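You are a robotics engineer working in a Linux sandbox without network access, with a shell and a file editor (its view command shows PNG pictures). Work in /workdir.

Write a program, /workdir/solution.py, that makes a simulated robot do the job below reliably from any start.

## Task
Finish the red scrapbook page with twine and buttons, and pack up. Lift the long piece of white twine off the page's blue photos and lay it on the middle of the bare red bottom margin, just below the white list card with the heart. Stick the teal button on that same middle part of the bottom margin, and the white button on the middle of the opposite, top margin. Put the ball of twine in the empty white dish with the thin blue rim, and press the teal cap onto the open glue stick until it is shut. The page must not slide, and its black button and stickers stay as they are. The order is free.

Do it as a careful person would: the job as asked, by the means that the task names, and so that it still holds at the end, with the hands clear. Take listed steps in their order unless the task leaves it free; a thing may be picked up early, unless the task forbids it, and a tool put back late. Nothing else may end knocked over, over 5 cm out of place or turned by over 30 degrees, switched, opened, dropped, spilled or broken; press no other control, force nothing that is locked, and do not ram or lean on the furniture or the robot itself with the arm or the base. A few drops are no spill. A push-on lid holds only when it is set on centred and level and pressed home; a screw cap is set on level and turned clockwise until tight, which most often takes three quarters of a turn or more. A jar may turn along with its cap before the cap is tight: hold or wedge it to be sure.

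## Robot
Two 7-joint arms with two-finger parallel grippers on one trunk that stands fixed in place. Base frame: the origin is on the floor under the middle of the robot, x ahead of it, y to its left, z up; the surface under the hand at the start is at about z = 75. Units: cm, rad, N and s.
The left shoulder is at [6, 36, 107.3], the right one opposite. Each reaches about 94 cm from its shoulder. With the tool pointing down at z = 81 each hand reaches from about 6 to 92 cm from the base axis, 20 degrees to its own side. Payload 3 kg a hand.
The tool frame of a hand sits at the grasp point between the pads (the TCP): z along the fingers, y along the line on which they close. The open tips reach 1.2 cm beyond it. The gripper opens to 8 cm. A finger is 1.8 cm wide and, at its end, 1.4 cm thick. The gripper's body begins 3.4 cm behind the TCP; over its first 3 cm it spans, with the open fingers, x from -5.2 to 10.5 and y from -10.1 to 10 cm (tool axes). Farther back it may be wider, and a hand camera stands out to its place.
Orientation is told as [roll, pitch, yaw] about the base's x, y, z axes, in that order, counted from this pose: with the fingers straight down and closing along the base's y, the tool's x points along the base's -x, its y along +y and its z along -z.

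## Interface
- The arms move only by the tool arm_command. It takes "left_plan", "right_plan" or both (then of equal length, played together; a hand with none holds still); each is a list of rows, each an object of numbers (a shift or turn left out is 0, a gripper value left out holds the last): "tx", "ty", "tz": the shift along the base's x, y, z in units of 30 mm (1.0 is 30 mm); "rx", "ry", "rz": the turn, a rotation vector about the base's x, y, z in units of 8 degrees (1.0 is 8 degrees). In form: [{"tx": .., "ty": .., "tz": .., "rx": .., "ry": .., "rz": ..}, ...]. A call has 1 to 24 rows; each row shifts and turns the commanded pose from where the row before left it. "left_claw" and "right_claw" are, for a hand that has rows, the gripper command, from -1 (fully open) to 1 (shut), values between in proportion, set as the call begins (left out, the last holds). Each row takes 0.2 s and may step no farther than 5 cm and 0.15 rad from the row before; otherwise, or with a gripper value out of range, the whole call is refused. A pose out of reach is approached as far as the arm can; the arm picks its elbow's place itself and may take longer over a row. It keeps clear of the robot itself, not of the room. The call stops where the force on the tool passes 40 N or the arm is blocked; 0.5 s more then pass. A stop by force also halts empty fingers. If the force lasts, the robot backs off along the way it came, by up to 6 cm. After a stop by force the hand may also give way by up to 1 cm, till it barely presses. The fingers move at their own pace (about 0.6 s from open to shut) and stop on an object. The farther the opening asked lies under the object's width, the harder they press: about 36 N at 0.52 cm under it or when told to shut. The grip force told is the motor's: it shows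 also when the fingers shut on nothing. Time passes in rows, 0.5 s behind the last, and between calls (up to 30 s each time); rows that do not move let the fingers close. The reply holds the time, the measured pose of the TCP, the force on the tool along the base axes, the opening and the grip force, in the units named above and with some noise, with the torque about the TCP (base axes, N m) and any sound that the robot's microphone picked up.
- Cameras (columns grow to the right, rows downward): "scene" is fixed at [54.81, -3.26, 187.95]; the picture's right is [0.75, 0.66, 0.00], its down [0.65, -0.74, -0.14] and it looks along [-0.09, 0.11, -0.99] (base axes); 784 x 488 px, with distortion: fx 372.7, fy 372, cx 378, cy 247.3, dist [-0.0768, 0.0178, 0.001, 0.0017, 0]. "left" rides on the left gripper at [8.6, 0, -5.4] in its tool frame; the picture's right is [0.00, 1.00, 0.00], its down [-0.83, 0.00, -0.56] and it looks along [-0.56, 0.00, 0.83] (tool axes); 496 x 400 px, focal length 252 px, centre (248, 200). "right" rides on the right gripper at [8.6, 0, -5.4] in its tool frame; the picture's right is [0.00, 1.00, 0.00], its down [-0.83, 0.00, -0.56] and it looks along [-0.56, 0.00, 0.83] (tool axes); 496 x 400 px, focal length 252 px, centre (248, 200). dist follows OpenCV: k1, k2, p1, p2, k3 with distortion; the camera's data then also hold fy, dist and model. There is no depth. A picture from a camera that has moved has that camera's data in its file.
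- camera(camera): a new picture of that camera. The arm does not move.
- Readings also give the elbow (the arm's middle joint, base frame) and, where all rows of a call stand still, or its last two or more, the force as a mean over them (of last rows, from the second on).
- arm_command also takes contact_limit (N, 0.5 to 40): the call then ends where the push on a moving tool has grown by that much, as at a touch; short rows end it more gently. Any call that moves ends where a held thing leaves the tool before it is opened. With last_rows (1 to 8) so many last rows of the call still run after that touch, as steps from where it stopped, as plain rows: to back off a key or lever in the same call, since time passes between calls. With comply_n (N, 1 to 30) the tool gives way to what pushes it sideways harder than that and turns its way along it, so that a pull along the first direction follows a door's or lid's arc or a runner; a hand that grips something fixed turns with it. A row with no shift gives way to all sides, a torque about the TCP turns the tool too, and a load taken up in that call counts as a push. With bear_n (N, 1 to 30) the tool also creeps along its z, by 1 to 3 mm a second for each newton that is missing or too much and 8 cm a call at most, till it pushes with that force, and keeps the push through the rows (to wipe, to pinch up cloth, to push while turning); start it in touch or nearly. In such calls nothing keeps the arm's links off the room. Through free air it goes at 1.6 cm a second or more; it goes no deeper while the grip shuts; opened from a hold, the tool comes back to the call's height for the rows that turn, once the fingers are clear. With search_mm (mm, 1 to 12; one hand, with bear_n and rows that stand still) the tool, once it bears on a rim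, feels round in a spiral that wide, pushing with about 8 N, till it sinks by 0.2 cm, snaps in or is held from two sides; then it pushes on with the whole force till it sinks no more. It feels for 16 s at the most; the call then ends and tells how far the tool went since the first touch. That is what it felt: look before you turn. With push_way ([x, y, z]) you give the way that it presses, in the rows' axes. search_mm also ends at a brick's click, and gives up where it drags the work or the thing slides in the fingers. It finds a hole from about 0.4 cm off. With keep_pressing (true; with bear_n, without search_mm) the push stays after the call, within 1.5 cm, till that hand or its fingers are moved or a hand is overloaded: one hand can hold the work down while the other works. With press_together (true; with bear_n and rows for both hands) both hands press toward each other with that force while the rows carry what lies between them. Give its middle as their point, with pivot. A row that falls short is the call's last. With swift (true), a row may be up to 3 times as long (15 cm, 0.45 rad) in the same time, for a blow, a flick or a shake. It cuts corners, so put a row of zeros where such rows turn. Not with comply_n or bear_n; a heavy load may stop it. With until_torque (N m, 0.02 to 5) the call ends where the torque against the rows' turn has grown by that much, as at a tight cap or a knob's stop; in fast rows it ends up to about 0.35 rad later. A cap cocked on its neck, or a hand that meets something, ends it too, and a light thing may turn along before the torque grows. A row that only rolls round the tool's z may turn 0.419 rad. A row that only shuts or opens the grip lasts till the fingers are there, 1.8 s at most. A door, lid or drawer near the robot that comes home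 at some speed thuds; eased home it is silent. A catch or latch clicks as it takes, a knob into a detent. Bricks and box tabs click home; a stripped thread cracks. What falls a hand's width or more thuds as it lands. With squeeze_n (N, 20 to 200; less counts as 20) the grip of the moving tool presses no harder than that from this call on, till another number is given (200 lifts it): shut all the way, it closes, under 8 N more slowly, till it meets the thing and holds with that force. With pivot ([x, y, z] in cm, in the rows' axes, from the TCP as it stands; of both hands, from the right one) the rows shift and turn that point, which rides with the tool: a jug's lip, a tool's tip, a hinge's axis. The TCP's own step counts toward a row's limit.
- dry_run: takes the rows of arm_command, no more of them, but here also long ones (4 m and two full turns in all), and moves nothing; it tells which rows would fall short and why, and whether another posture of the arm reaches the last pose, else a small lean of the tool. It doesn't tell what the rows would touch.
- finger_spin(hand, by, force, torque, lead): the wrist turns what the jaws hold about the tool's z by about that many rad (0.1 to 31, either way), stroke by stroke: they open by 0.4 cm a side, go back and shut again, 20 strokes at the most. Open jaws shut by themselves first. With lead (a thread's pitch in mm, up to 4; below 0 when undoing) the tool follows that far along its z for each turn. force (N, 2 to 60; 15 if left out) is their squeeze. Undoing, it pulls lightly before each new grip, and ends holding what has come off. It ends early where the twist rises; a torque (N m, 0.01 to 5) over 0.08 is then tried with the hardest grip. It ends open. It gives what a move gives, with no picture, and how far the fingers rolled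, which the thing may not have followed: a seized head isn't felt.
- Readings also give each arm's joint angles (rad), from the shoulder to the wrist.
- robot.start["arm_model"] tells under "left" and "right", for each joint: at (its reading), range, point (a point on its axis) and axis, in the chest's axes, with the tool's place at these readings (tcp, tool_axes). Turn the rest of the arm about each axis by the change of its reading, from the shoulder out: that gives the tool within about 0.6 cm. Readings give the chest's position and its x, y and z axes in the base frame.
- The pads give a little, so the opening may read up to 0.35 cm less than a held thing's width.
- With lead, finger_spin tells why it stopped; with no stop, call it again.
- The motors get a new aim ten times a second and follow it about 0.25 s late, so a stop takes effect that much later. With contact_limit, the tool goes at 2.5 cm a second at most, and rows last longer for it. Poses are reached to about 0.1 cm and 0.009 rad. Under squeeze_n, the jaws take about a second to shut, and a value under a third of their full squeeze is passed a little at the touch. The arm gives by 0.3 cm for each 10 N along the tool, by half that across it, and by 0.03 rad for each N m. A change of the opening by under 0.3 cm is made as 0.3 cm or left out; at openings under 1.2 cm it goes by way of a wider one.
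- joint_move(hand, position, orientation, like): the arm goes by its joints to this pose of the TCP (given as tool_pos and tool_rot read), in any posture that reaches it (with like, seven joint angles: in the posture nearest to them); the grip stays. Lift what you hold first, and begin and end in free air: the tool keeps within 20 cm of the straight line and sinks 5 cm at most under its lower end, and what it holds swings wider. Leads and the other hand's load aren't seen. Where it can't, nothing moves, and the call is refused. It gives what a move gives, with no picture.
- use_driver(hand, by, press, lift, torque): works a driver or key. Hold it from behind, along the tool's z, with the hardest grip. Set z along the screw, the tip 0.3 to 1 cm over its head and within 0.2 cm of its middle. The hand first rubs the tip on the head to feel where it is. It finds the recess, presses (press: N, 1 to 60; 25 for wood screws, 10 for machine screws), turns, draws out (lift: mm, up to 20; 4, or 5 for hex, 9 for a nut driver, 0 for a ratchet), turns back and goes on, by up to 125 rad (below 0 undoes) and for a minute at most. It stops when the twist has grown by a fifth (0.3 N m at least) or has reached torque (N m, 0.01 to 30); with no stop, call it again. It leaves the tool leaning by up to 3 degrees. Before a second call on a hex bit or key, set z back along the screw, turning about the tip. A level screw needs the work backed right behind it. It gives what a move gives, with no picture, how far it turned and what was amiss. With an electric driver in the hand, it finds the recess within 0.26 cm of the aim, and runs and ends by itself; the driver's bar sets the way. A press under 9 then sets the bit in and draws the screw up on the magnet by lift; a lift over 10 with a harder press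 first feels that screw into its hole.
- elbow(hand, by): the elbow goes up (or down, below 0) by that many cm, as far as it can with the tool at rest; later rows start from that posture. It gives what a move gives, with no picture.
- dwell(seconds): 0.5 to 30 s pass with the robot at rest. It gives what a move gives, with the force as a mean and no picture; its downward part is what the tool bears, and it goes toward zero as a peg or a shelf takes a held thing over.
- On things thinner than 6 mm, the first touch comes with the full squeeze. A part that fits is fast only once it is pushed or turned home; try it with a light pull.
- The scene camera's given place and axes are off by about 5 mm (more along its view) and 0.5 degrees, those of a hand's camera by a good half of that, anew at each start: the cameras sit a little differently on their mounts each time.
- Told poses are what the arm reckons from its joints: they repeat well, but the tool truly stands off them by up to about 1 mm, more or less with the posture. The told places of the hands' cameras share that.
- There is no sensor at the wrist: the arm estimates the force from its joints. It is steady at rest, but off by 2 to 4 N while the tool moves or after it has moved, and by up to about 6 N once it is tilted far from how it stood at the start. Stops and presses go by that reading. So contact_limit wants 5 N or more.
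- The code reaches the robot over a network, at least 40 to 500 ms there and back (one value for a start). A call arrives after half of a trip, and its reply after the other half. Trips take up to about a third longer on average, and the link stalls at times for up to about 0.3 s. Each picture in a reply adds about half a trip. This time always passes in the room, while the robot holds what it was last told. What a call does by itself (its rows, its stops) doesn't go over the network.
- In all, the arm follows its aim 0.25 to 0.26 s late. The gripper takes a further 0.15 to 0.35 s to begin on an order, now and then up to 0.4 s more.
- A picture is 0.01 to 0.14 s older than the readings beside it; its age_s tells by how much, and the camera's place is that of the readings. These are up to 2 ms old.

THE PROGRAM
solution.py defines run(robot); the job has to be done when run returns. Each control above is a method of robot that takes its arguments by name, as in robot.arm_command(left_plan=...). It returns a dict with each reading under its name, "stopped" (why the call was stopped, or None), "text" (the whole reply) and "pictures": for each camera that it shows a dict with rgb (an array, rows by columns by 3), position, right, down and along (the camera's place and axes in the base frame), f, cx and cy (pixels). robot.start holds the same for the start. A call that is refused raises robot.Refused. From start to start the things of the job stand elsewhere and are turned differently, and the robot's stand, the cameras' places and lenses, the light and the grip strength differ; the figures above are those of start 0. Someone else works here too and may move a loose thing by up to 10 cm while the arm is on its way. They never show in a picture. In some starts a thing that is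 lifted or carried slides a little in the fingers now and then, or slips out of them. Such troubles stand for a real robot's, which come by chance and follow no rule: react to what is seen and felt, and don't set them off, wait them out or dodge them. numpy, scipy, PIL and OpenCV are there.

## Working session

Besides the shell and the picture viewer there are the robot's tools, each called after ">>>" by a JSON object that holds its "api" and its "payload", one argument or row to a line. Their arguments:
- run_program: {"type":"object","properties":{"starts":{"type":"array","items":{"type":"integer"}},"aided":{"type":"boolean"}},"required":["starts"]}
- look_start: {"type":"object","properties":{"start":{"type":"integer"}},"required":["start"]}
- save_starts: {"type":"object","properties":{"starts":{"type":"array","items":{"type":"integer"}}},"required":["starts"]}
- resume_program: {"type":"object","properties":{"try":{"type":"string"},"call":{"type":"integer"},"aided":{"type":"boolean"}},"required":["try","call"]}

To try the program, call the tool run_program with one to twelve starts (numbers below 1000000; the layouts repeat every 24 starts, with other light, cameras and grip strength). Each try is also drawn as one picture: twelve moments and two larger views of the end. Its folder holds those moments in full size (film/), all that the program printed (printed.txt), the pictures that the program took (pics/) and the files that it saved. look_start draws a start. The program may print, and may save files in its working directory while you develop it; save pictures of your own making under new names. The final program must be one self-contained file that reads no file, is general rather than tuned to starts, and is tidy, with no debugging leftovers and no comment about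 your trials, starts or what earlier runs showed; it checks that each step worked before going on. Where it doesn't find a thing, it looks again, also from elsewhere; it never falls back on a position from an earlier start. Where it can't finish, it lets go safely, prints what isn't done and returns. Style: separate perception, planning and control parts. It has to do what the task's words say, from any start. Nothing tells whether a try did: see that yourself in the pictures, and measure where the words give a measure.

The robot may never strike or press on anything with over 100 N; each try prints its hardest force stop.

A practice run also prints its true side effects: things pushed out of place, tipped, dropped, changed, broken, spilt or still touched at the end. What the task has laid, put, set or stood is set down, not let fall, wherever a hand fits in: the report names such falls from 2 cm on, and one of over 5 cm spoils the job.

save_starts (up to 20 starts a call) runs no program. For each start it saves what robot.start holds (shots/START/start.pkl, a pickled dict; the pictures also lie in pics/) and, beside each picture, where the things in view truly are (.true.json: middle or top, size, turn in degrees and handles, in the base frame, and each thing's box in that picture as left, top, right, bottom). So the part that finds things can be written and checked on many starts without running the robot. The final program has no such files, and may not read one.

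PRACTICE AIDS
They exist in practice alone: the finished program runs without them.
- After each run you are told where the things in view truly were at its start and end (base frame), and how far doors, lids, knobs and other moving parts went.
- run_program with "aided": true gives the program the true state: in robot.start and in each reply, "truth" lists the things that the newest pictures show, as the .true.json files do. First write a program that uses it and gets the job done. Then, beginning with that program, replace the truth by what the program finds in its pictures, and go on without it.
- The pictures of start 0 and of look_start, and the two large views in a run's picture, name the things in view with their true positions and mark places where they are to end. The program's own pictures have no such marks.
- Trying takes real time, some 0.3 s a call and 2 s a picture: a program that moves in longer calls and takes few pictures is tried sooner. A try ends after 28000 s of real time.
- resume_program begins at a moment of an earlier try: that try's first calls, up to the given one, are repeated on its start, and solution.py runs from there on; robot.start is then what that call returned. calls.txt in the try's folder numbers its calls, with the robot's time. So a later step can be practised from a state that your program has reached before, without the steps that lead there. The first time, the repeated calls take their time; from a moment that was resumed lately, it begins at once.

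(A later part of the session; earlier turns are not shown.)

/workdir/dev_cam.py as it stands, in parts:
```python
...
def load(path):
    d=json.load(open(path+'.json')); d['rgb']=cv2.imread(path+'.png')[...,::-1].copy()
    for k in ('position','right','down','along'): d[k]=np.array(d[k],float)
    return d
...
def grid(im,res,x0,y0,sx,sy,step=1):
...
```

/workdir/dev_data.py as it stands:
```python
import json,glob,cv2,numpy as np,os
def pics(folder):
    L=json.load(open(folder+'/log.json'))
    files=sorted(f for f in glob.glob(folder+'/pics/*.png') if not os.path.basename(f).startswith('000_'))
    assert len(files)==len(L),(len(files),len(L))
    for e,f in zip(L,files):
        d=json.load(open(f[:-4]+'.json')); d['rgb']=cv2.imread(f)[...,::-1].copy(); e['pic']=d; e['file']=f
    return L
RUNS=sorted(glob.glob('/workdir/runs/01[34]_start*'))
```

View /workdir/view/a.png

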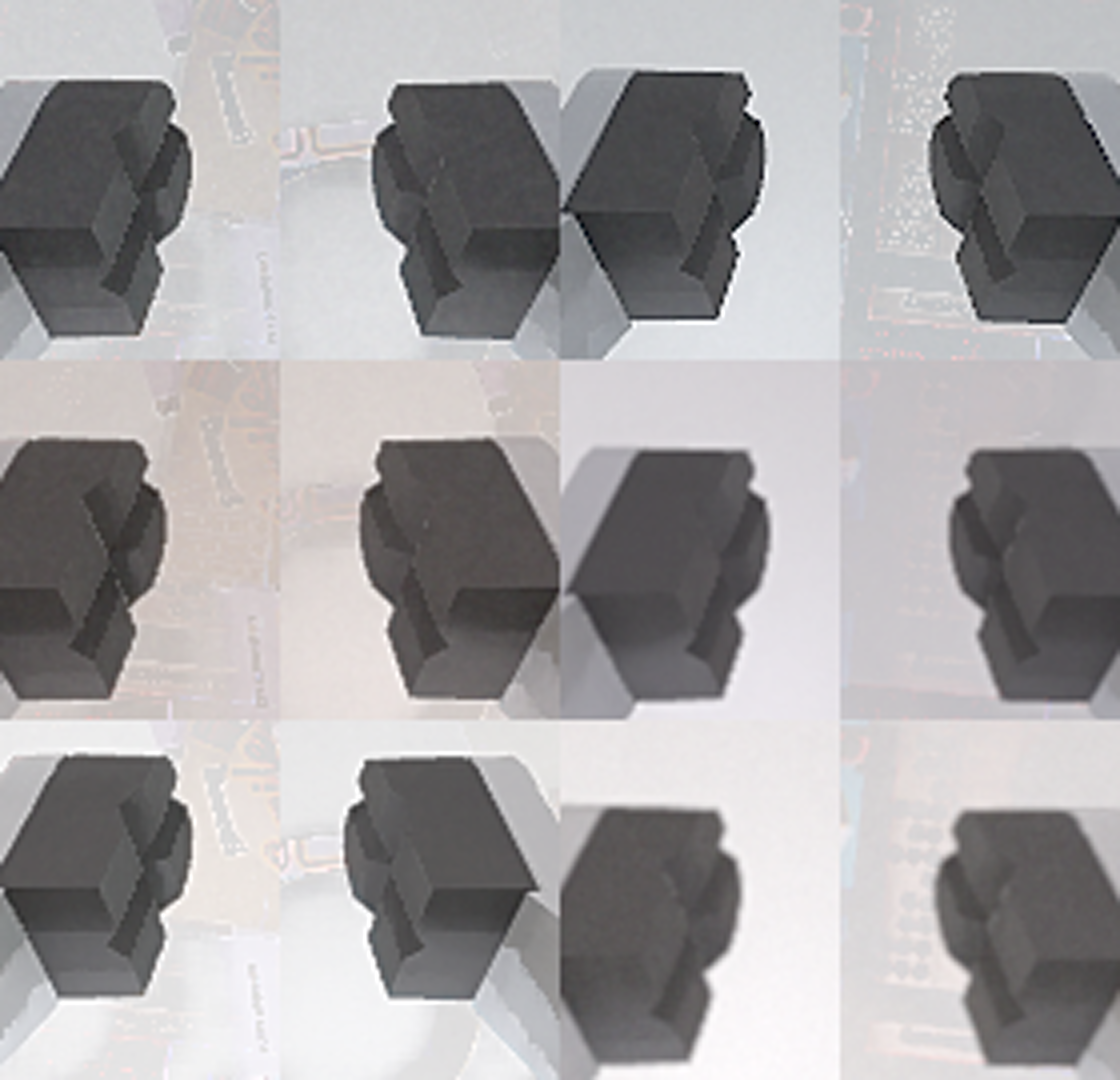

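```bash
cd /workdir && cat > dev_bundle.py <<'EOF'
from dev_data import *
from scipy.spatial.transform import Rotation
from scipy.optimize import least_squares
import pickle
np.set_printoptions(precision=2,suppress=True,linewidth=200)
class View:
    def __init__(s,p,m=np.zeros(6)):
        s.rgb=p['rgb']; A=np.array([p['right'],p['down'],p['along']],float); s.o=np.array(p['position'])+m[:3]@A
        s.A=Rotation.from_rotvec(m[3:]).as_matrix()@A; s.f=p['f']; s.c=np.array([p['cx'],p['cy']])+OFF
    def project(s,P):
        q=(np.asarray(P)-s.o)@s.A.T; return s.f*q[...,:2]/q[...,2:]+s.c
    def plane(s,uv,z):
        d=np.concatenate([(uv-s.c)/s.f,np.ones(uv.shape[:-1]+(1,))],-1)@s.A
        return s.o+d*((z-s.o[2])/d[...,2])[...,None]
OFF=-0.5
def tracks(L,side):
    E=[e for e in L if e['side']==side and e['tag'] in('page','calib','twine')]
    E.sort(key=lambda e:e['tag']!='page'); V=[View(e['pic']) for e in E]
    c=np.array(E[0]['key']['bm'])+[12.8,-2.4,0]; res=10
    a,b=np.meshgrid(np.arange(300)/res,np.arange(300)/res,indexing='ij'); G=np.stack([c[0]-15+a,c[1]-15+b,75.2+0*a],-1)
    ims=[];oks=[]
    for v in V:
        uv=v.project(G).astype(np.float32); g=cv2.cvtColor(v.rgb,cv2.COLOR_RGB2GRAY).astype(np.float32)
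        ims.append(cv2.GaussianBlur(cv2.remap(g,uv[...,0],uv[...,1],cv2.INTER_CUBIC),(0,0),0.8))
        oks.append((uv[...,0]>2)&(uv[...,0]<493)&(uv[...,1]>2)&(uv[...,1]<255))
    pts=cv2.goodFeaturesToTrack(ims[0],150,0.03,12,mask=cv2.erode(oks[0].astype(np.uint8),np.ones((45,45)),borderValue=0),blockSize=9)[:,0].astype(int)
    obs=[];P=[];h=9;w=11
    for (j,i) in pts:
        o=[(0,V[0].project(G[i,j]))]
        for k in range(1,len(V)):
            if not oks[k][i-h-w:i+h+w+1,j-h-w:j+h+w+1].all(): continue
            m=cv2.matchTemplate(ims[k][i-h-w:i+h+w+1,j-h-w:j+h+w+1],ims[0][i-h:i+h+1,j-h:j+h+1],cv2.TM_CCOEFF_NORMED)
            y,x=np.unravel_index(m.argmax(),m.shape)
            if m.max()<0.8 or min(y,x)==0 or max(y,x)==2*w: continue
            dy=0.5*(m[y-1,x]-m[y+1,x])/(m[y-1,x]-2*m[y,x]+m[y+1,x]); dx=0.5*(m[y,x-1]-m[y,x+1])/(m[y,x-1]-2*m[y,x]+m[y,x+1])
            o.append((k,V[k].project(G[i,j]+np.array([y+dy-w,x+dx-w,0])/res)))
        if len(o)>=3: obs+=[(len(P),k,*uv) for k,uv in o]; P.append(G[i,j])
    return E,np.array(P),np.array(obs)
def solve(E,P,obs,pose_sd=0.04):
    n=len(P); K=len(E); pi=obs[:,0].astype(int); ki=obs[:,1].astype(int)
    def f(x):
        m=x[:6]; D=x[6:6+3*K].reshape(K,3); Q=x[6+3*K:].reshape(n,3); r=np.zeros((len(obs),2))
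        for k,e in enumerate(E):
            s=ki==k; r[s]=View(e['pic'],m).project(Q[pi[s]]-D[k])-obs[s,2:]
        r=r/0.4; r=r/np.sqrt(1+(r/3)**2)
        return np.r_[r.ravel(),m[:3]/0.3,m[3:]/0.005,D.ravel()/pose_sd,(Q[:,2]-75.2)/0.3]
    s=least_squares(f,np.r_[np.zeros(6+3*K),P.ravel()],x_scale='jac',max_nfev=30)
    return s.x[:6],s.x[6:6+3*K].reshape(K,3),np.median(np.abs(s.fun[:2*len(obs)]))*0.4,s.x[6+3*K:].reshape(n,3)
if __name__=='__main__':
    out={}
    for r in RUNS:
        L=pics(r)
        for side in ('left','right'):
            E,P,obs=tracks(L,side); m,D,err,Q=solve(E,P,obs); out[r,side]=m
            print(r[-2:],side[0],len(P),len(obs),m[:3],np.degrees(m[3:]),'res %.2f'%err,'D %.3f'%np.abs(D).max(),'z',np.percentile(Q[:,2],[10,50,90]))
    pickle.dump(out,open('mounts.pkl','wb'))
EOF
time python3 dev_bundle.py
```

```text
24 l 80 330 [-0.11  0.13 -0.12] [ 0.18 -0.19 -0.23] res 0.06 D 0.020 z [75.03 75.15 75.41]
24 r 85 360 [-0.01 -0.03 -0.34] [-0.13  0.14 -0.23] res 0.06 D 0.034 z [74.99 75.25 75.39]
25 l 68 296 [ 0.06 -0.02  0.5 ] [-0.23 -0.12 -0.02] res 0.05 D 0.017 z [75.04 75.16 75.38]
25 r 95 392 [0.15 0.17 0.2 ] [ 0.1  -0.07  0.02] res 0.06 D 0.016 z [75.01 75.22 75.37]
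26 l 78 321 [ 0.    0.02 -0.11] [-0.14 -0.05 -0.  ] res 0.06 D 0.018 z [75.   75.16 75.37]
26 r 81 338 [-0.05 -0.08 -0.18] [-0.05  0.06  0.03] res 0.05 D 0.024 z [74.98 75.26 75.37]
27 l 77 322 [0.2  0.05 0.08] [-0.09 -0.09 -0.08] res 0.05 D 0.029 z [75.02 75.14 75.4 ]
27 r 80 341 [-0.12 -0.19 -0.03] [ 0.05  0.25 -0.18] res 0.06 D 0.033 z [74.99 75.27 75.39]
28 l 76 318 [ 0.13  0.27 -0.38] [ 0.04 -0.05 -0.04] res 0.06 D 0.034 z [75.04 75.14 75.4 ]
28 r 82 352 [-0.06 -0.14  0.08] [ 0.04 -0.26  0.25] res 0.07 D 0.043 z [75.   75.24 75.39]
29 l 84 346 [0.08 0.22 0.48] [-0.    0.22 -0.09] res 0.07 D 0.020 z [75.04 75.16 75.4 ]
29 r 82 350 [-0.1  -0.07  0.47] [0.01 0.2  0.13] res 0.07 D 0.030 z [74.99 75.25 75.41]
30 l 81 332 [ 0.19 -0.14  0.08] [-0.25 -0.05  0.09] res 0.06 D 0.019 z [75.02 75.15 75.4 ]
30 r 80 344 [0.19 0.06 0.14] [-0.24  0.4  -0.12] res 0.06 D 0.019 z [74.99 75.24 75.38]
31 l 82 336 [-0.1   0.03  0.42] [-0.01 -0.1  -0.05] res 0.07 D 0.027 z [75.03 75.15 75.4 ]
31 r 78 333 [-0.12 -0.01 -0.08] [-0.15 -0.13 -0.15] res 0.05 D 0.025 z [74.98 75.24 75.36]
32 l 83 344 [0.   0.19 0.57] [ 0.3   0.16 -0.08] res 0.06 D 0.029 z [75.02 75.16 75.42]
32 r 80 346 [ 0.07 -0.12 -0.09] [ 0.12 -0.03 -0.14] res 0.05 D 0.026 z [74.94 75.26 75.39]
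33 l 79 333 [0.16 0.37 0.11] [ 0.23  0.2  -0.15] res 0.06 D 0.039 z [75.   75.15 75.38]
33 r 83 349 [-0.11 -0.31  0.28] [0.11 0.28 0.15] res 0.07 D 0.019 z [74.95 75.23 75.4 ]
34 l 76 316 [0.29 0.2  0.35] [-0.16  0.    0.03] res 0.07 D 0.042 z [74.99 75.15 75.37]
34 r 81 345 [-0.13  0.05  0.03] [-0.23  0.18 -0.14] res 0.06 D 0.025 z [74.96 75.23 75.4 ]
35 l 71 309 [0.14 0.03 0.17] [-0.16  0.11 -0.06] res 0.06 D 0.018 z [75.04 75.16 75.39]
35 r 92 391 [ 0.03 -0.35 -0.63] [-0.07 -0.   -0.33] res 0.06 D 0.028 z [74.98 75.24 75.4 ]
36 l 86 347 [-0.4   0.08 -0.05] [ 0.19  0.04 -0.  ] res 0.06 D 0.037 z [75.03 75.14 75.38]
36 r 80 341 [ 0.03 -0.07 -0.21] [-0.2   0.21 -0.12] res 0.05 D 0.028 z [74.98 75.24 75.4 ]
37 l 76 322 [0.21 0.13 0.44] [ 0.19 -0.14 -0.23] res 0.07 D 0.063 z [75.   75.14 75.41]
37 r 83 352 [ 0.14 -0.29  0.01] [-0.15 -0.19 -0.36] res 0.07 D 0.073 z [74.92 75.23 75.37]
real	0m40.566s
user	1m15.778s
sys	0m0.383s
```

```bash
cd /workdir && cat > dev_pads.py <<'EOF'
from dev_bundle import *
M=pickle.load(open('mounts.pkl','rb'))
def edges(S):
    g=S.astype(np.float32).mean(-1).max(0); out=[]
    big=cv2.resize(g,None,fx=4,fy=4,interpolation=cv2.INTER_CUBIC)
    for x0,x1,sg in ((100,190,1),(306,396,-1)):
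        w=big[245*4:360*4,x0*4:x1*4]; dark=np.percentile(w,10); bright=np.percentile(w,75)
        n,lab,st,_=cv2.connectedComponentsWithStats(cv2.morphologyEx((w<(dark+bright)/2).astype(np.uint8),cv2.MORPH_OPEN,np.ones((9,9))))
        m=lab==1+st[1:,4].argmax(); ys,xs=np.nonzero(m); xi=xs.max() if sg>0 else xs.min()
        cols=xi-sg*np.arange(52,72); top=np.median([np.nonzero(m[:,c])[0].min() for c in cols]); cols=xi-sg*np.arange(64,80); bot=np.median([np.nonzero(m[:,c])[0].max() for c in cols])
        out+=[(xi+(sg>0))/4+x0,top/4+245,(bot+1)/4+245]
    return np.array(out)
D=[]
for r in RUNS:
    L=pics(r)
    for side in ('left','right'):
        E=[e for e in L if e['side']==side and e['tag']=='survey']; e=E[0]
        R=Rotation.from_euler('xyz',e['rot']).as_matrix()@np.diag([-1,1,-1])
        p=e['pic']; t={'rgb':None,'f':p['f'],'cx':p['cx'],'cy':p['cy'],'position':(np.array(p['position'])-e['tcp'])@R,**{k:np.array(p[k])@R for k in('right','down','along')}}
        D.append((t,M[r,side],edges(np.array([e['pic']['rgb'] for e in E])),e['width']))
print(np.mean([d[0]['position'] for d in D],0),np.std([d[0]['position'] for d in D],0),D[0][0]['along'],[d[3] for d in D])
def pred(q,t,m):
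    v=View(t,m); o=[]
    for s in(-1,1):
        o+=[v.project([q[0],s*q[1],q[2]])[0],v.project([q[3],s*4.6,q[4]])[1],v.project([q[5],s*4.6,q[6]])[1]]
    return np.array(o)+0.5
q0=np.array([0,4,0.8,0.88,1.0,-0.88,-0.6])
s=least_squares(lambda q:np.r_[np.concatenate([pred(q,t,m)-z for t,m,z,w in D]),(q-q0)/0.3],q0); print(s.x)
R=s.fun[:-7].reshape(-1,6); print(R); print(R.std(0))
for t,m,z,w in D:
    f=least_squares(lambda x:np.r_[(pred(s.x,t,x)-z)/0.3,x[:3]/0.3,x[3:]/0.003],np.zeros(6)).x
    P=np.array([0,0,5.0]); uv=View(t,m).project(P); print((View(t,f).project(P)-uv)/252*13.5,f[:3]-m[:3],end=' | ')
EOF
python3 dev_pads.py
```

```text
[ 8.57 -0.02 -5.35] [0.08 0.08 0.06] [-0.56  0.    0.83] [8.0, 8.0, 8.01, 8.01, 8.0, 8.0, 8.0, 8.0, 7.99, 7.99, 7.99, 7.99, 8.0, 8.0, 8.0, 8.0, 7.99, 7.99, 8.0, 8.0, 8.0, 8.0, 8.01, 8.01, 7.99, 7.99, 7.99, 7.99]
[-0.6   4.19  1.82  0.63  1.17 -0.91 -0.47]
[[ 1.03  0.28  0.5   0.69  0.01  0.4 ]
 [-2.54  0.97  0.87 -2.42  1.48  0.83]
 [-3.26 -0.03 -0.1  -2.98 -1.62 -1.49]
 [ 4.63  5.54  6.75  5.9   5.56  6.29]
 [ 1.09 -0.6  -1.85 -0.37 -1.87 -2.77]
 [ 0.56  0.55  0.9   3.11  0.49  0.09]
 [ 2.55 -2.63 -4.16  0.24 -3.34 -4.68]
 [-1.34  0.55  0.9  -1.88  0.39  0.14]
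 [ 0.09  2.02  2.05  1.09  0.95  0.98]
 [ 2.36 -3.75 -3.12  2.22 -3.1  -3.14]
 [-2.23  1.59  1.97 -2.04  0.84  1.57]
 [ 0.13 -2.67 -3.2  -2.92 -2.52 -3.28]
 [-0.37  1.96  2.3  -0.12  2.35  2.74]
 [ 1.93 -1.82 -1.7   1.28 -0.69 -1.15]
 [-2.09 -0.82  0.3  -0.63 -1.84 -1.17]
 [ 2.01  0.04  0.05  0.95 -0.6  -0.99]
 [ 2.03  1.4   1.61  1.94  0.64  0.94]
 [-3.09 -1.37 -0.69 -1.64 -0.26  0.17]
 [-0.77  1.72  2.08  0.08  0.97  1.33]
 [-1.93 -2.41 -0.61  0.63 -2.49 -1.51]
 [ 2.17 -1.06 -1.14  0.6  -1.98 -1.7 ]
 [ 2.97  1.79  1.42  1.47  1.54  1.13]
 [-0.2   0.58 -0.59 -0.95 -0.08 -0.98]
 [ 4.72  2.39  2.    4.01  2.29  1.2 ]
 [-1.48  2.54  2.84 -0.23  1.82  2.36]
 [-1.65 -0.66 -0.51 -0.27 -0.29 -0.92]
 [-0.85 -1.94 -2.07 -0.12 -3.45 -2.97]
 [-0.15  0.68  0.2  -1.47  0.87  0.22]]
[2.16 1.97 2.17 2.   2.01 2.18]
[-0.04 -0.01] [ 0.06  0.04 -0.  ] | [ 0.11 -0.05] [-0.15  0.03  0.02] | [0.15 0.02] [-0.11 -0.07  0.  ] | [-0.23 -0.2 ] [ 0.25  0.2  -0.08] | [-0.01  0.03] [ 0.02 -0.04  0.11] | [-0.08  0.02] [ 0.08 -0.03 -0.12] | [-0.06  0.09] [ 0.06 -0.09  0.15] | [ 0.08 -0.02] [-0.12  0.04  0.02] | [-0.02 -0.04] [ 0.04  0.05 -0.05] | [-0.11  0.13] [ 0.18 -0.12 -0.01] | [ 0.1  -0.05] [-0.14  0.04 -0.02] | [0.06 0.06] [-0.08 -0.05  0.14] | [ 0.01 -0.1 ] [ 0.    0.04 -0.  ] | [-0.08  0.03] [-0.01 -0.08  0.05] | [0.07 0.06] [-0.03 -0.08 -0.09] | [-0.06 -0.01] [ 0.09 -0.02  0.07] | [-0.08 -0.02] [ 0.05  0.08 -0.02] | [0.1  0.06] [-0.11 -0.04 -0.09] | [ 0.02 -0.03] [-0.06  0.07 -0.06] | [0.03 0.13] [-0.05 -0.12 -0.17] | [-0.05  0.02] [ 0.05 -0.06  0.07] | [-0.1 -0.1] [0.06 0.05 0.1 ] | [ 0.03 -0.02] [-0.06 -0.    0.07] | [-0.19 -0.1 ] [0.19 0.11 0.08] | [ 0.04 -0.06] [-0.04  0.1  -0.08] | [0.04 0.03] [-0.08 -0.07 -0.05] | [0.03 0.13] [-0.02 -0.08 -0.05] | [ 0.04 -0.05] [-0.03  0.03  0.09] | 
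```

```bash
cd /workdir && python3 - <<'EOF'
from dev_bundle import *
for r in RUNS[:3]:
    L=pics(r)
    for side in ('left','right'):
        T=[];A=[]
        for e in L:
            if e['side']!=side: continue
            R=Rotation.from_euler('xyz',e['rot']).as_matrix()@np.diag([-1,1,-1]); p=e['pic']
            T.append((np.array(p['position'])-e['tcp'])@R); A.append(np.array(p['along'])@R)
        T=np.array(T); A=np.array(A); print(r[-2:],side,np.round(T.mean(0),3).tolist(),np.round(T.std(0),3).tolist(),np.round(A.mean(0),4).tolist(),np.round(A.std(0),4).tolist(),p['f'])
print(T)
EOF
sed -i "s/        D.append((t,M/        t.update(position=np.array([8.6,0,-5.4]),right=np.array([0,1.,0]),down=np.array([-0.83,0,-0.558]),along=np.array([-0.558,0,0.83]))\n        D.append((t,M/" dev_pads.py; python3 dev_pads.py | tail -n 3 | cut -c1-700
```

```text
24 left [8.601, -0.019, -5.353] [0.035, 0.029, 0.037] [-0.5623, 0.0008, 0.8269] [0.001, 0.0011, 0.0007] 252.4
24 right [8.593, 0.068, -5.37] [0.072, 0.107, 0.022] [-0.5624, 0.0001, 0.8269] [0.0006, 0.0009, 0.0004] 252.4
25 left [8.598, 0.007, -5.335] [0.048, 0.037, 0.045] [-0.5619, 0.0007, 0.8272] [0.0012, 0.0018, 0.0008] 252.4
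25 right [8.659, -0.012, -5.358] [0.102, 0.089, 0.063] [-0.5622, 0.0004, 0.827] [0.0011, 0.0021, 0.0007] 252.4
26 left [8.604, 0.007, -5.324] [0.044, 0.043, 0.036] [-0.5626, 0.0002, 0.8268] [0.0007, 0.0014, 0.0005] 252.4
26 right [8.588, -0.074, -5.363] [0.1, 0.098, 0.05] [-0.5628, -0.0001, 0.8266] [0.0007, 0.0015, 0.0005] 252.4
[[ 8.48 -0.09 -5.34]
 [ 8.47 -0.08 -5.44]
 [ 8.51 -0.1  -5.42]
 [ 8.48 -0.07 -5.46]
 [ 8.49  0.08 -5.37]
 [ 8.39 -0.1  -5.36]
 [ 8.73 -0.14 -5.39]
 [ 8.69  0.15 -5.29]
 [ 8.71  0.05 -5.3 ]
 [ 8.68  0.06 -5.28]
 [ 8.62 -0.16 -5.39]
 [ 8.66 -0.15 -5.34]
 [ 8.64 -0.12 -5.37]
 [ 8.62 -0.14 -5.35]
 [ 8.66 -0.17 -5.34]
 [ 8.6  -0.19 -5.38]]
 [ 0.6  -0.96 -1.47 -0.67 -1.06 -1.75]]
[0.48 0.81 1.28 0.58 1.18 1.3 ]
[-0.01 -0.  ] [ 0.03  0.03 -0.02] | [-0.03 -0.02] [-0.   -0.    0.04] | [0.01 0.02] [ 0.01 -0.06  0.03] | [-0.01 -0.02] [ 0.03  0.03 -0.03] | [0.02 0.07] [-0.01 -0.09  0.09] | [-0.   -0.06] [ 0.01  0.05 -0.04] | [0.04 0.03] [-0.03 -0.04  0.07] | [-0.   -0.04] [-0.04  0.05 -0.02] | [-0. -0.] [ 0.01  0.01 -0.03] | [-0.03 -0.04] [0.11 0.05 0.04] | [-0.    0.01] [-0.05 -0.01 -0.01] | [-0.02 -0.03] [0.   0.03 0.04] | [ 0.01 -0.01] [-0.   -0.05  0.03] | [-0.01 -0.05] [-0.07 -0.01 -0.01] | [0.02 0.04] [ 0.01 -0.05 -0.03] | [ 0.01 -0.07] [ 0.01  0.03 -0.01] | [-0.01  0.05] [-0.02  0.01 -0.06] | [-0.02  0.  ] [ 0.01  0.02 -0.03] | [-0.    0.05] [-0.05 -0.   -0.01] | [-0.02 -0.01] [-0.01  0.02 -0.11] 
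```

```bash
cd /workdir
python3 dev_pads.py | sed -n 2p; python3 - <<'EOF'
import sys; sys.path.insert(0,'/workdir')
from dev_bundle import *
M=pickle.load(open('mounts.pkl','rb'))
rows=[]
for r in RUNS:
    L=pics(r); row=[]; key=L[-1]['key']
    for k,tags,half in (('white',('survey',),20),('white',('near_white',),40),('cap',('survey',),30),('cap',('near_cap',),60),('stick',('survey',),45),('stick',('hover_stick',),75),('stick',('near_stick',),100)):
        best=None
        for e in L:
            if e['tag'] not in tags: continue
            uv=View(e['pic'],M[r,e['side']]).project(key[k]); d=np.hypot(uv[0]-248,(uv[1]-170)*1.5)+1000*(uv[1]>255)
            if best is None or d<best[0]: best=(d,uv,e)
        row.append(cv2.resize(cv2.getRectSubPix(best[2]['pic']['rgb'],(2*half,2*half),tuple(map(float,best[1]))),(110,110),interpolation=cv2.INTER_CUBIC))
    rows.append(np.hstack(row))
cv2.imwrite('view/a.png',np.hstack([np.vstack(rows[:7]),np.vstack(rows[7:])])[...,::-1])
EOF
```

```text
[-0.17  3.86  1.03  0.63  1.23 -0.94 -0.42]
```

View /workdir/view/a.png

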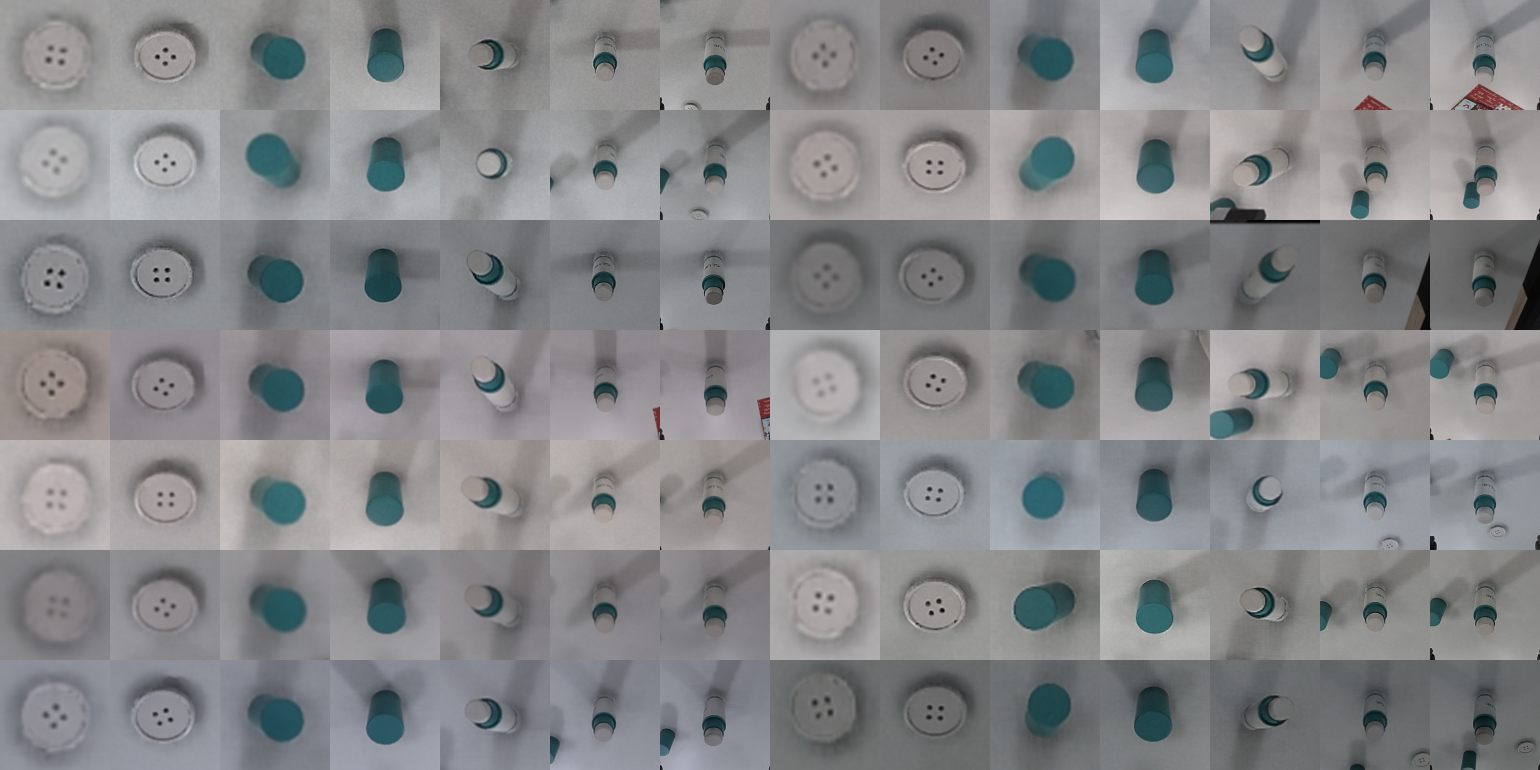

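```bash
cd /workdir && python3 - <<'EOF'
import sys; sys.path.insert(0,'/workdir')
from dev_bundle import *
M=pickle.load(open('mounts.pkl','rb'))
rows=[]
for r in RUNS[2:]:
    L=pics(r); row=[]
    for k,tags,half in (('ball',('survey',),50),('ball',('near_ball',),90),('dish',('survey',),70),('dish',('hover_dish',),90),('teal',('survey',),20),('teal',('near_teal',),35)):
        best=None
        for e in L:
            if e['tag'] not in tags: continue
            key=e['key'] if k in e['key'] else L[8]['key']
            uv=View(e['pic'],M[r,e['side']]).project(key[k]); d=np.hypot(uv[0]-248,(uv[1]-170)*1.5)+1000*(uv[1]>255)
            if best is None or d<best[0]: best=(d,uv,e)
        row.append(cv2.resize(cv2.getRectSubPix(best[2]['pic']['rgb'],(2*half,2*half),tuple(map(float,best[1]))),(130,130),interpolation=cv2.INTER_CUBIC))
    rows.append(np.hstack(row))
cv2.imwrite('view/a.png',np.hstack([np.vstack(rows[:6]),np.vstack(rows[6:])])[...,::-1])
EOF
```

```text
(no output)
```

View /workdir/view/a.png

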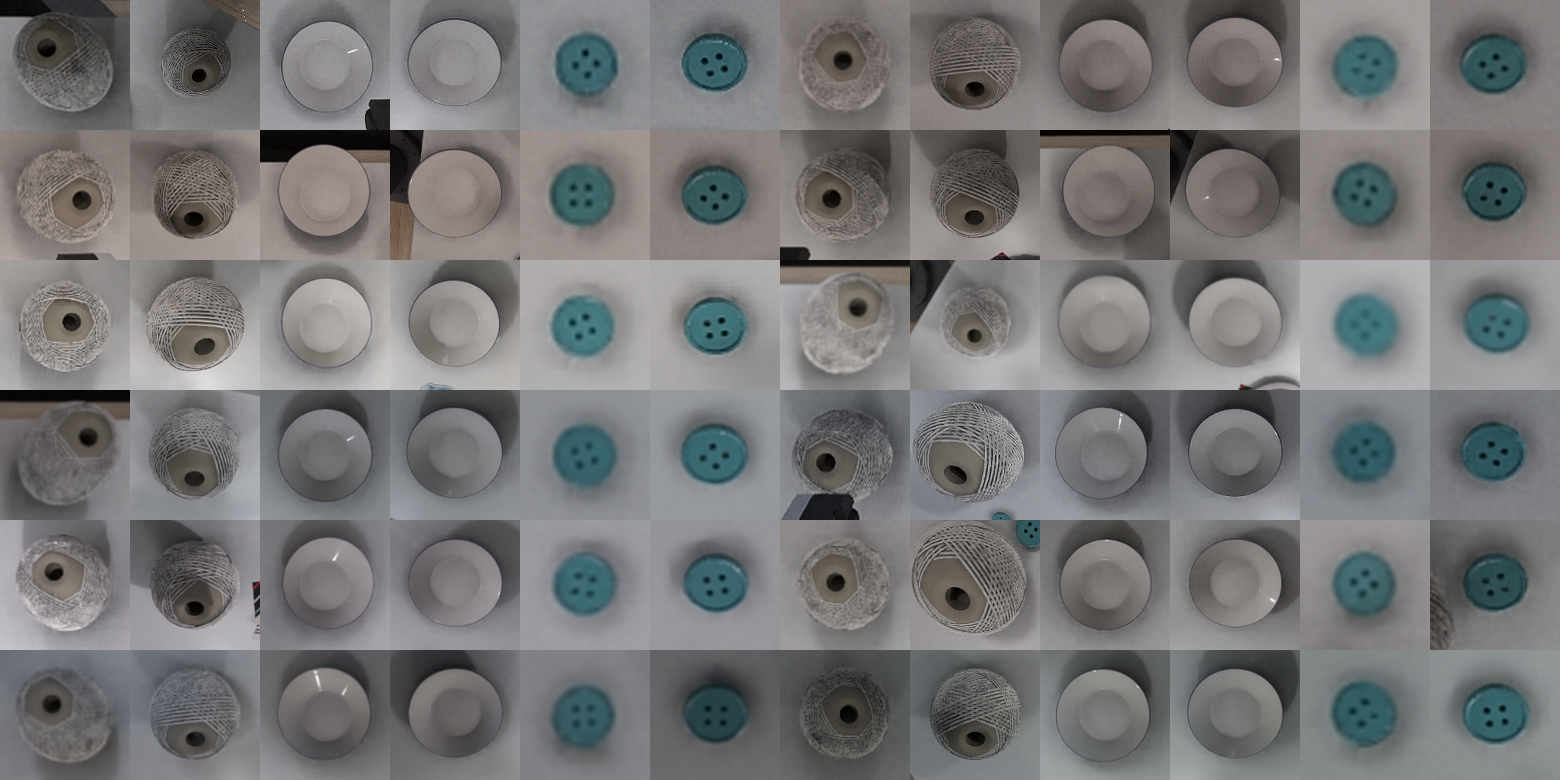

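```bash
cd /workdir && cat > dev_prof.py <<'EOF'
from dev_bundle import *
M=pickle.load(open('mounts.pkl','rb'))
def samples(k,tags):
    for r in RUNS[2:]:
        L=pics(r)
        for i,e in enumerate(L):
            if e['tag'] not in tags: continue
            if k=='ball' and r[-2:] in('28','35','36') and i>10: continue
            key=e['key'] if k in e['key'] else (L[8]['key'] if k in L[8]['key'] else L[-1]['key'])
            v=View(e['pic'],M[r,e['side']]); uv=v.project(key[k])
            if 60<uv[0]<436 and 50<uv[1]<225: yield v,np.array(key[k])
def polar(v,p,z,rs):
    a=np.arange(72)*np.pi/36; P=np.stack([p[0]+rs[:,None]*np.cos(a),p[1]+rs[:,None]*np.sin(a),z+0*rs[:,None]*a],-1)
    uv=v.project(P).astype(np.float32); return cv2.remap(v.rgb,uv[...,0],uv[...,1],cv2.INTER_LINEAR).astype(float)
if __name__=='__main__':
  for k,z,rs,tags in (('white',75.5,np.arange(0,2.6,.13),('survey',)),('white',75.5,np.arange(0,2.6,.13),('near_white',)),('teal',75.5,np.arange(0,2,.1),('survey','near_teal')),('ball',81.5,np.arange(0,4,.2),('survey','hover_ball')),('dish',77.4,np.arange(4.8,6.2,.07),('survey','hover_dish'))):
    S=[polar(v,p,z,rs) for v,p in samples(k,tags)]; S=np.array([s/np.median(s[-3:],axis=(0,1)) for s in S]); m=S.mean((0,2))
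    print(k,len(S),tags); print(' r',rs); print(' L',m.mean(1)); print(' b-r',m[:,2]-m[:,0])
EOF
python3 dev_prof.py; python3 - <<'EOF'
import sys; sys.path.insert(0,'/workdir')
from dev_prof import *
ims=[]
for v,p in list(samples('stick',('near_stick',)))[:3]:
    uv=v.project(p+[0,0,1.5]); im=cv2.resize(cv2.getRectSubPix(v.rgb,(70,130),tuple(map(float,uv))),None,fx=6,fy=6,interpolation=cv2.INTER_CUBIC)
    ims.append(im)
    d=v.o[:2]-p[:2]; d/=np.linalg.norm(d)
    for z in np.arange(76,84,1.0):
        for rr,c in ((1.25,(255,0,0)),):
            q=(v.project([*(p[:2]+d*rr),z])-uv+[34.5,64.5]+0.5)*6; cv2.circle(im,tuple(int(t) for t in q),2,c,-1); cv2.putText(im,'%g'%z,(int(q[0])+5,int(q[1])+4),0,0.4,c,1)
    a=np.arange(24)*np.pi/12
    for rr,z in ((1.0,83.2),(1.25,81.2)):
        for q in (v.project(np.stack([p[0]+rr*np.cos(a),p[1]+rr*np.sin(a),z+0*a],-1))-uv+[35,65])*6: cv2.circle(im,tuple(int(t) for t in q),1,(255,255,0),-1)
cv2.imwrite('view/a.png',np.hstack(ims)[...,::-1])
EOF
```

```text
white 23 ('survey',)
 r [0.   0.13 0.26 0.39 0.52 0.65 0.78 0.91 1.04 1.17 1.3  1.43 1.56 1.69 1.82 1.95 2.08 2.21 2.34 2.47]
 L [1.   0.97 0.9  0.89 0.95 1.   1.01 1.01 1.   0.98 0.97 0.94 0.88 0.87 0.89 0.91 0.94 0.97 0.99 1.01]
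 b-r [-0.03 -0.03 -0.02 -0.02 -0.02 -0.03 -0.03 -0.03 -0.03 -0.03 -0.02 -0.02 -0.01 -0.    0.    0.    0.    0.   -0.   -0.  ]
white 12 ('near_white',)
 r [0.   0.13 0.26 0.39 0.52 0.65 0.78 0.91 1.04 1.17 1.3  1.43 1.56 1.69 1.82 1.95 2.08 2.21 2.34 2.47]
 L [1.01 0.96 0.88 0.83 0.93 0.99 1.   1.   0.97 0.95 0.91 0.89 0.82 0.81 0.84 0.89 0.94 0.97 0.99 1.  ]
 b-r [-0.03 -0.03 -0.02 -0.02 -0.02 -0.03 -0.03 -0.03 -0.02 -0.02 -0.02 -0.02 -0.01  0.    0.    0.    0.    0.    0.    0.  ]
teal 37 ('survey', 'near_teal')
 r [0.  0.1 0.2 0.3 0.4 0.5 0.6 0.7 0.8 0.9 1.  1.1 1.2 1.3 1.4 1.5 1.6 1.7 1.8 1.9]
 L [0.63 0.62 0.59 0.53 0.52 0.57 0.61 0.62 0.61 0.59 0.63 0.71 0.79 0.84 0.88 0.9  0.93 0.96 0.98 1.  ]
 b-r [0.33 0.33 0.32 0.31 0.31 0.32 0.33 0.33 0.32 0.3  0.25 0.17 0.09 0.04 0.01 0.01 0.   0.   0.   0.  ]
ball 33 ('survey', 'hover_ball')
 r [0.  0.2 0.4 0.6 0.8 1.  1.2 1.4 1.6 1.8 2.  2.2 2.4 2.6 2.8 3.  3.2 3.4 3.6 3.8]
 L [0.17 0.19 0.21 0.34 0.72 0.76 0.76 0.74 0.82 0.84 0.86 0.89 0.91 0.93 0.94 0.95 0.96 0.96 0.96 0.95]
 b-r [-0.04 -0.04 -0.04 -0.06 -0.1  -0.11 -0.11 -0.1  -0.07 -0.05 -0.04 -0.03 -0.02 -0.01 -0.01 -0.01 -0.   -0.   -0.    0.  ]
dish 31 ('survey', 'hover_dish')
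 r [4.8  4.87 4.94 5.01 5.08 5.15 5.22 5.29 5.36 5.43 5.5  5.57 5.64 5.71 5.78 5.85 5.92 5.99 6.06 6.13 6.2 ]
 L [1.16 1.16 1.15 1.15 1.16 1.15 1.1  0.97 0.83 0.79 0.83 0.87 0.88 0.88 0.89 0.9  0.91 0.92 0.93 0.95 0.96]
 b-r [-0.05 -0.05 -0.05 -0.05 -0.04 -0.03 -0.02 -0.    0.01  0.02  0.01  0.01  0.    0.   -0.   -0.   -0.   -0.   -0.   -0.   -0.  ]
```

View /workdir/view/a.png

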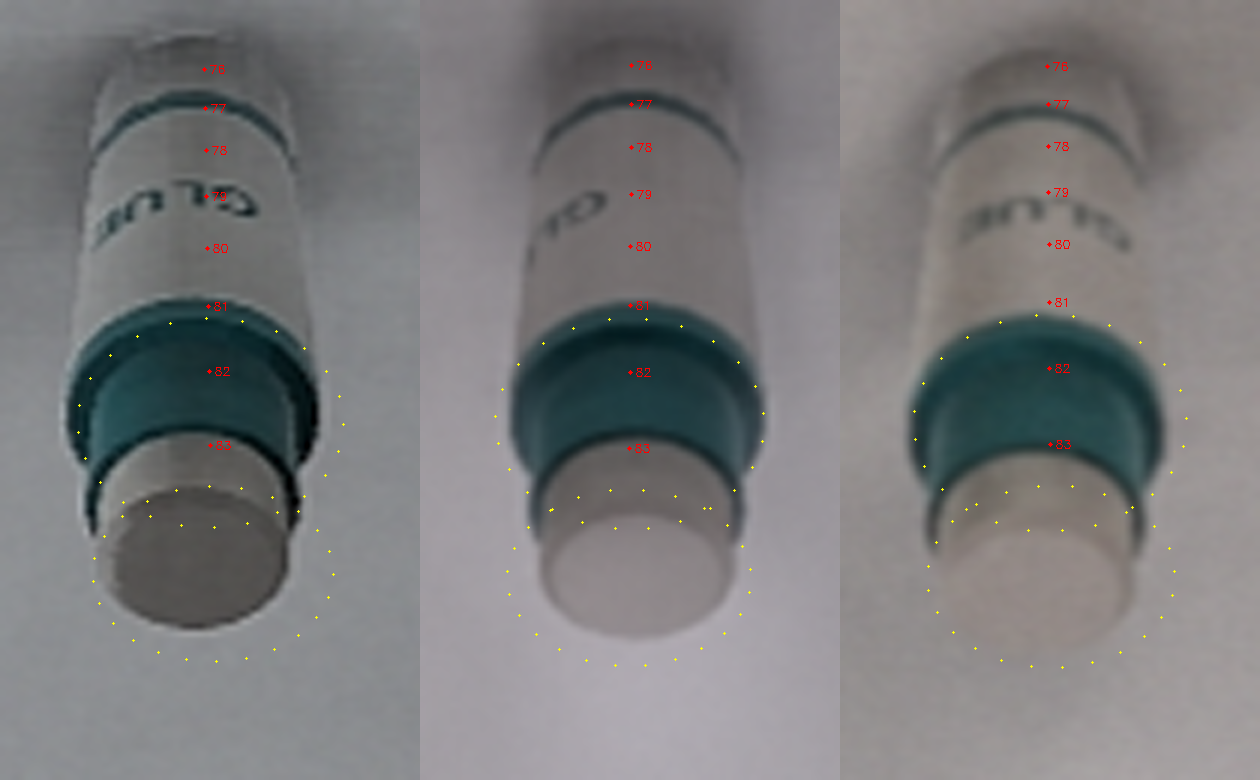

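```bash
cd /workdir
python3 - <<'EOF'
import sys; sys.path.insert(0,'/workdir')
from dev_prof import *
from dev_cam import grid
u=np.array([0.996,-0.087,0]); l=np.array([0.087,0.996,0])
def rect(v,c,u0,u1,l0,l1,res,z):
    a,b=np.meshgrid(u1-np.arange((u1-u0)*res)/res,l1-np.arange((l1-l0)*res)/res,indexing='ij'); P=c+a[...,None]*u+b[...,None]*l; P[...,2]=z
    uv=v.project(P).astype(np.float32); return cv2.remap(v.rgb,uv[...,0],uv[...,1],cv2.INTER_CUBIC)
ims=[]
for r in RUNS[2:6]:
    L=pics(r); c=np.array(L[-1]['key']['bm'])+12.86*u-1.28*l
    for e in L:
        v=View(e['pic'],M[r,e['side']])
        if e['tag']=='page' and r==RUNS[2] and e['side']=='right': big=grid(rect(v,c,-16,16,-16,16,26,75.2),26,16,16,-1,-1,2)
        if e['tag']=='twine': ims.append(rect(v,c,-8,8,-10,-1,26,75.5))
M2=np.vstack([np.hstack(ims[1:4]),np.hstack(ims[4:7])])
cv2.imwrite('view/a.png',np.hstack([big,M2])[...,::-1])
EOF
```

```text
(no output)
```

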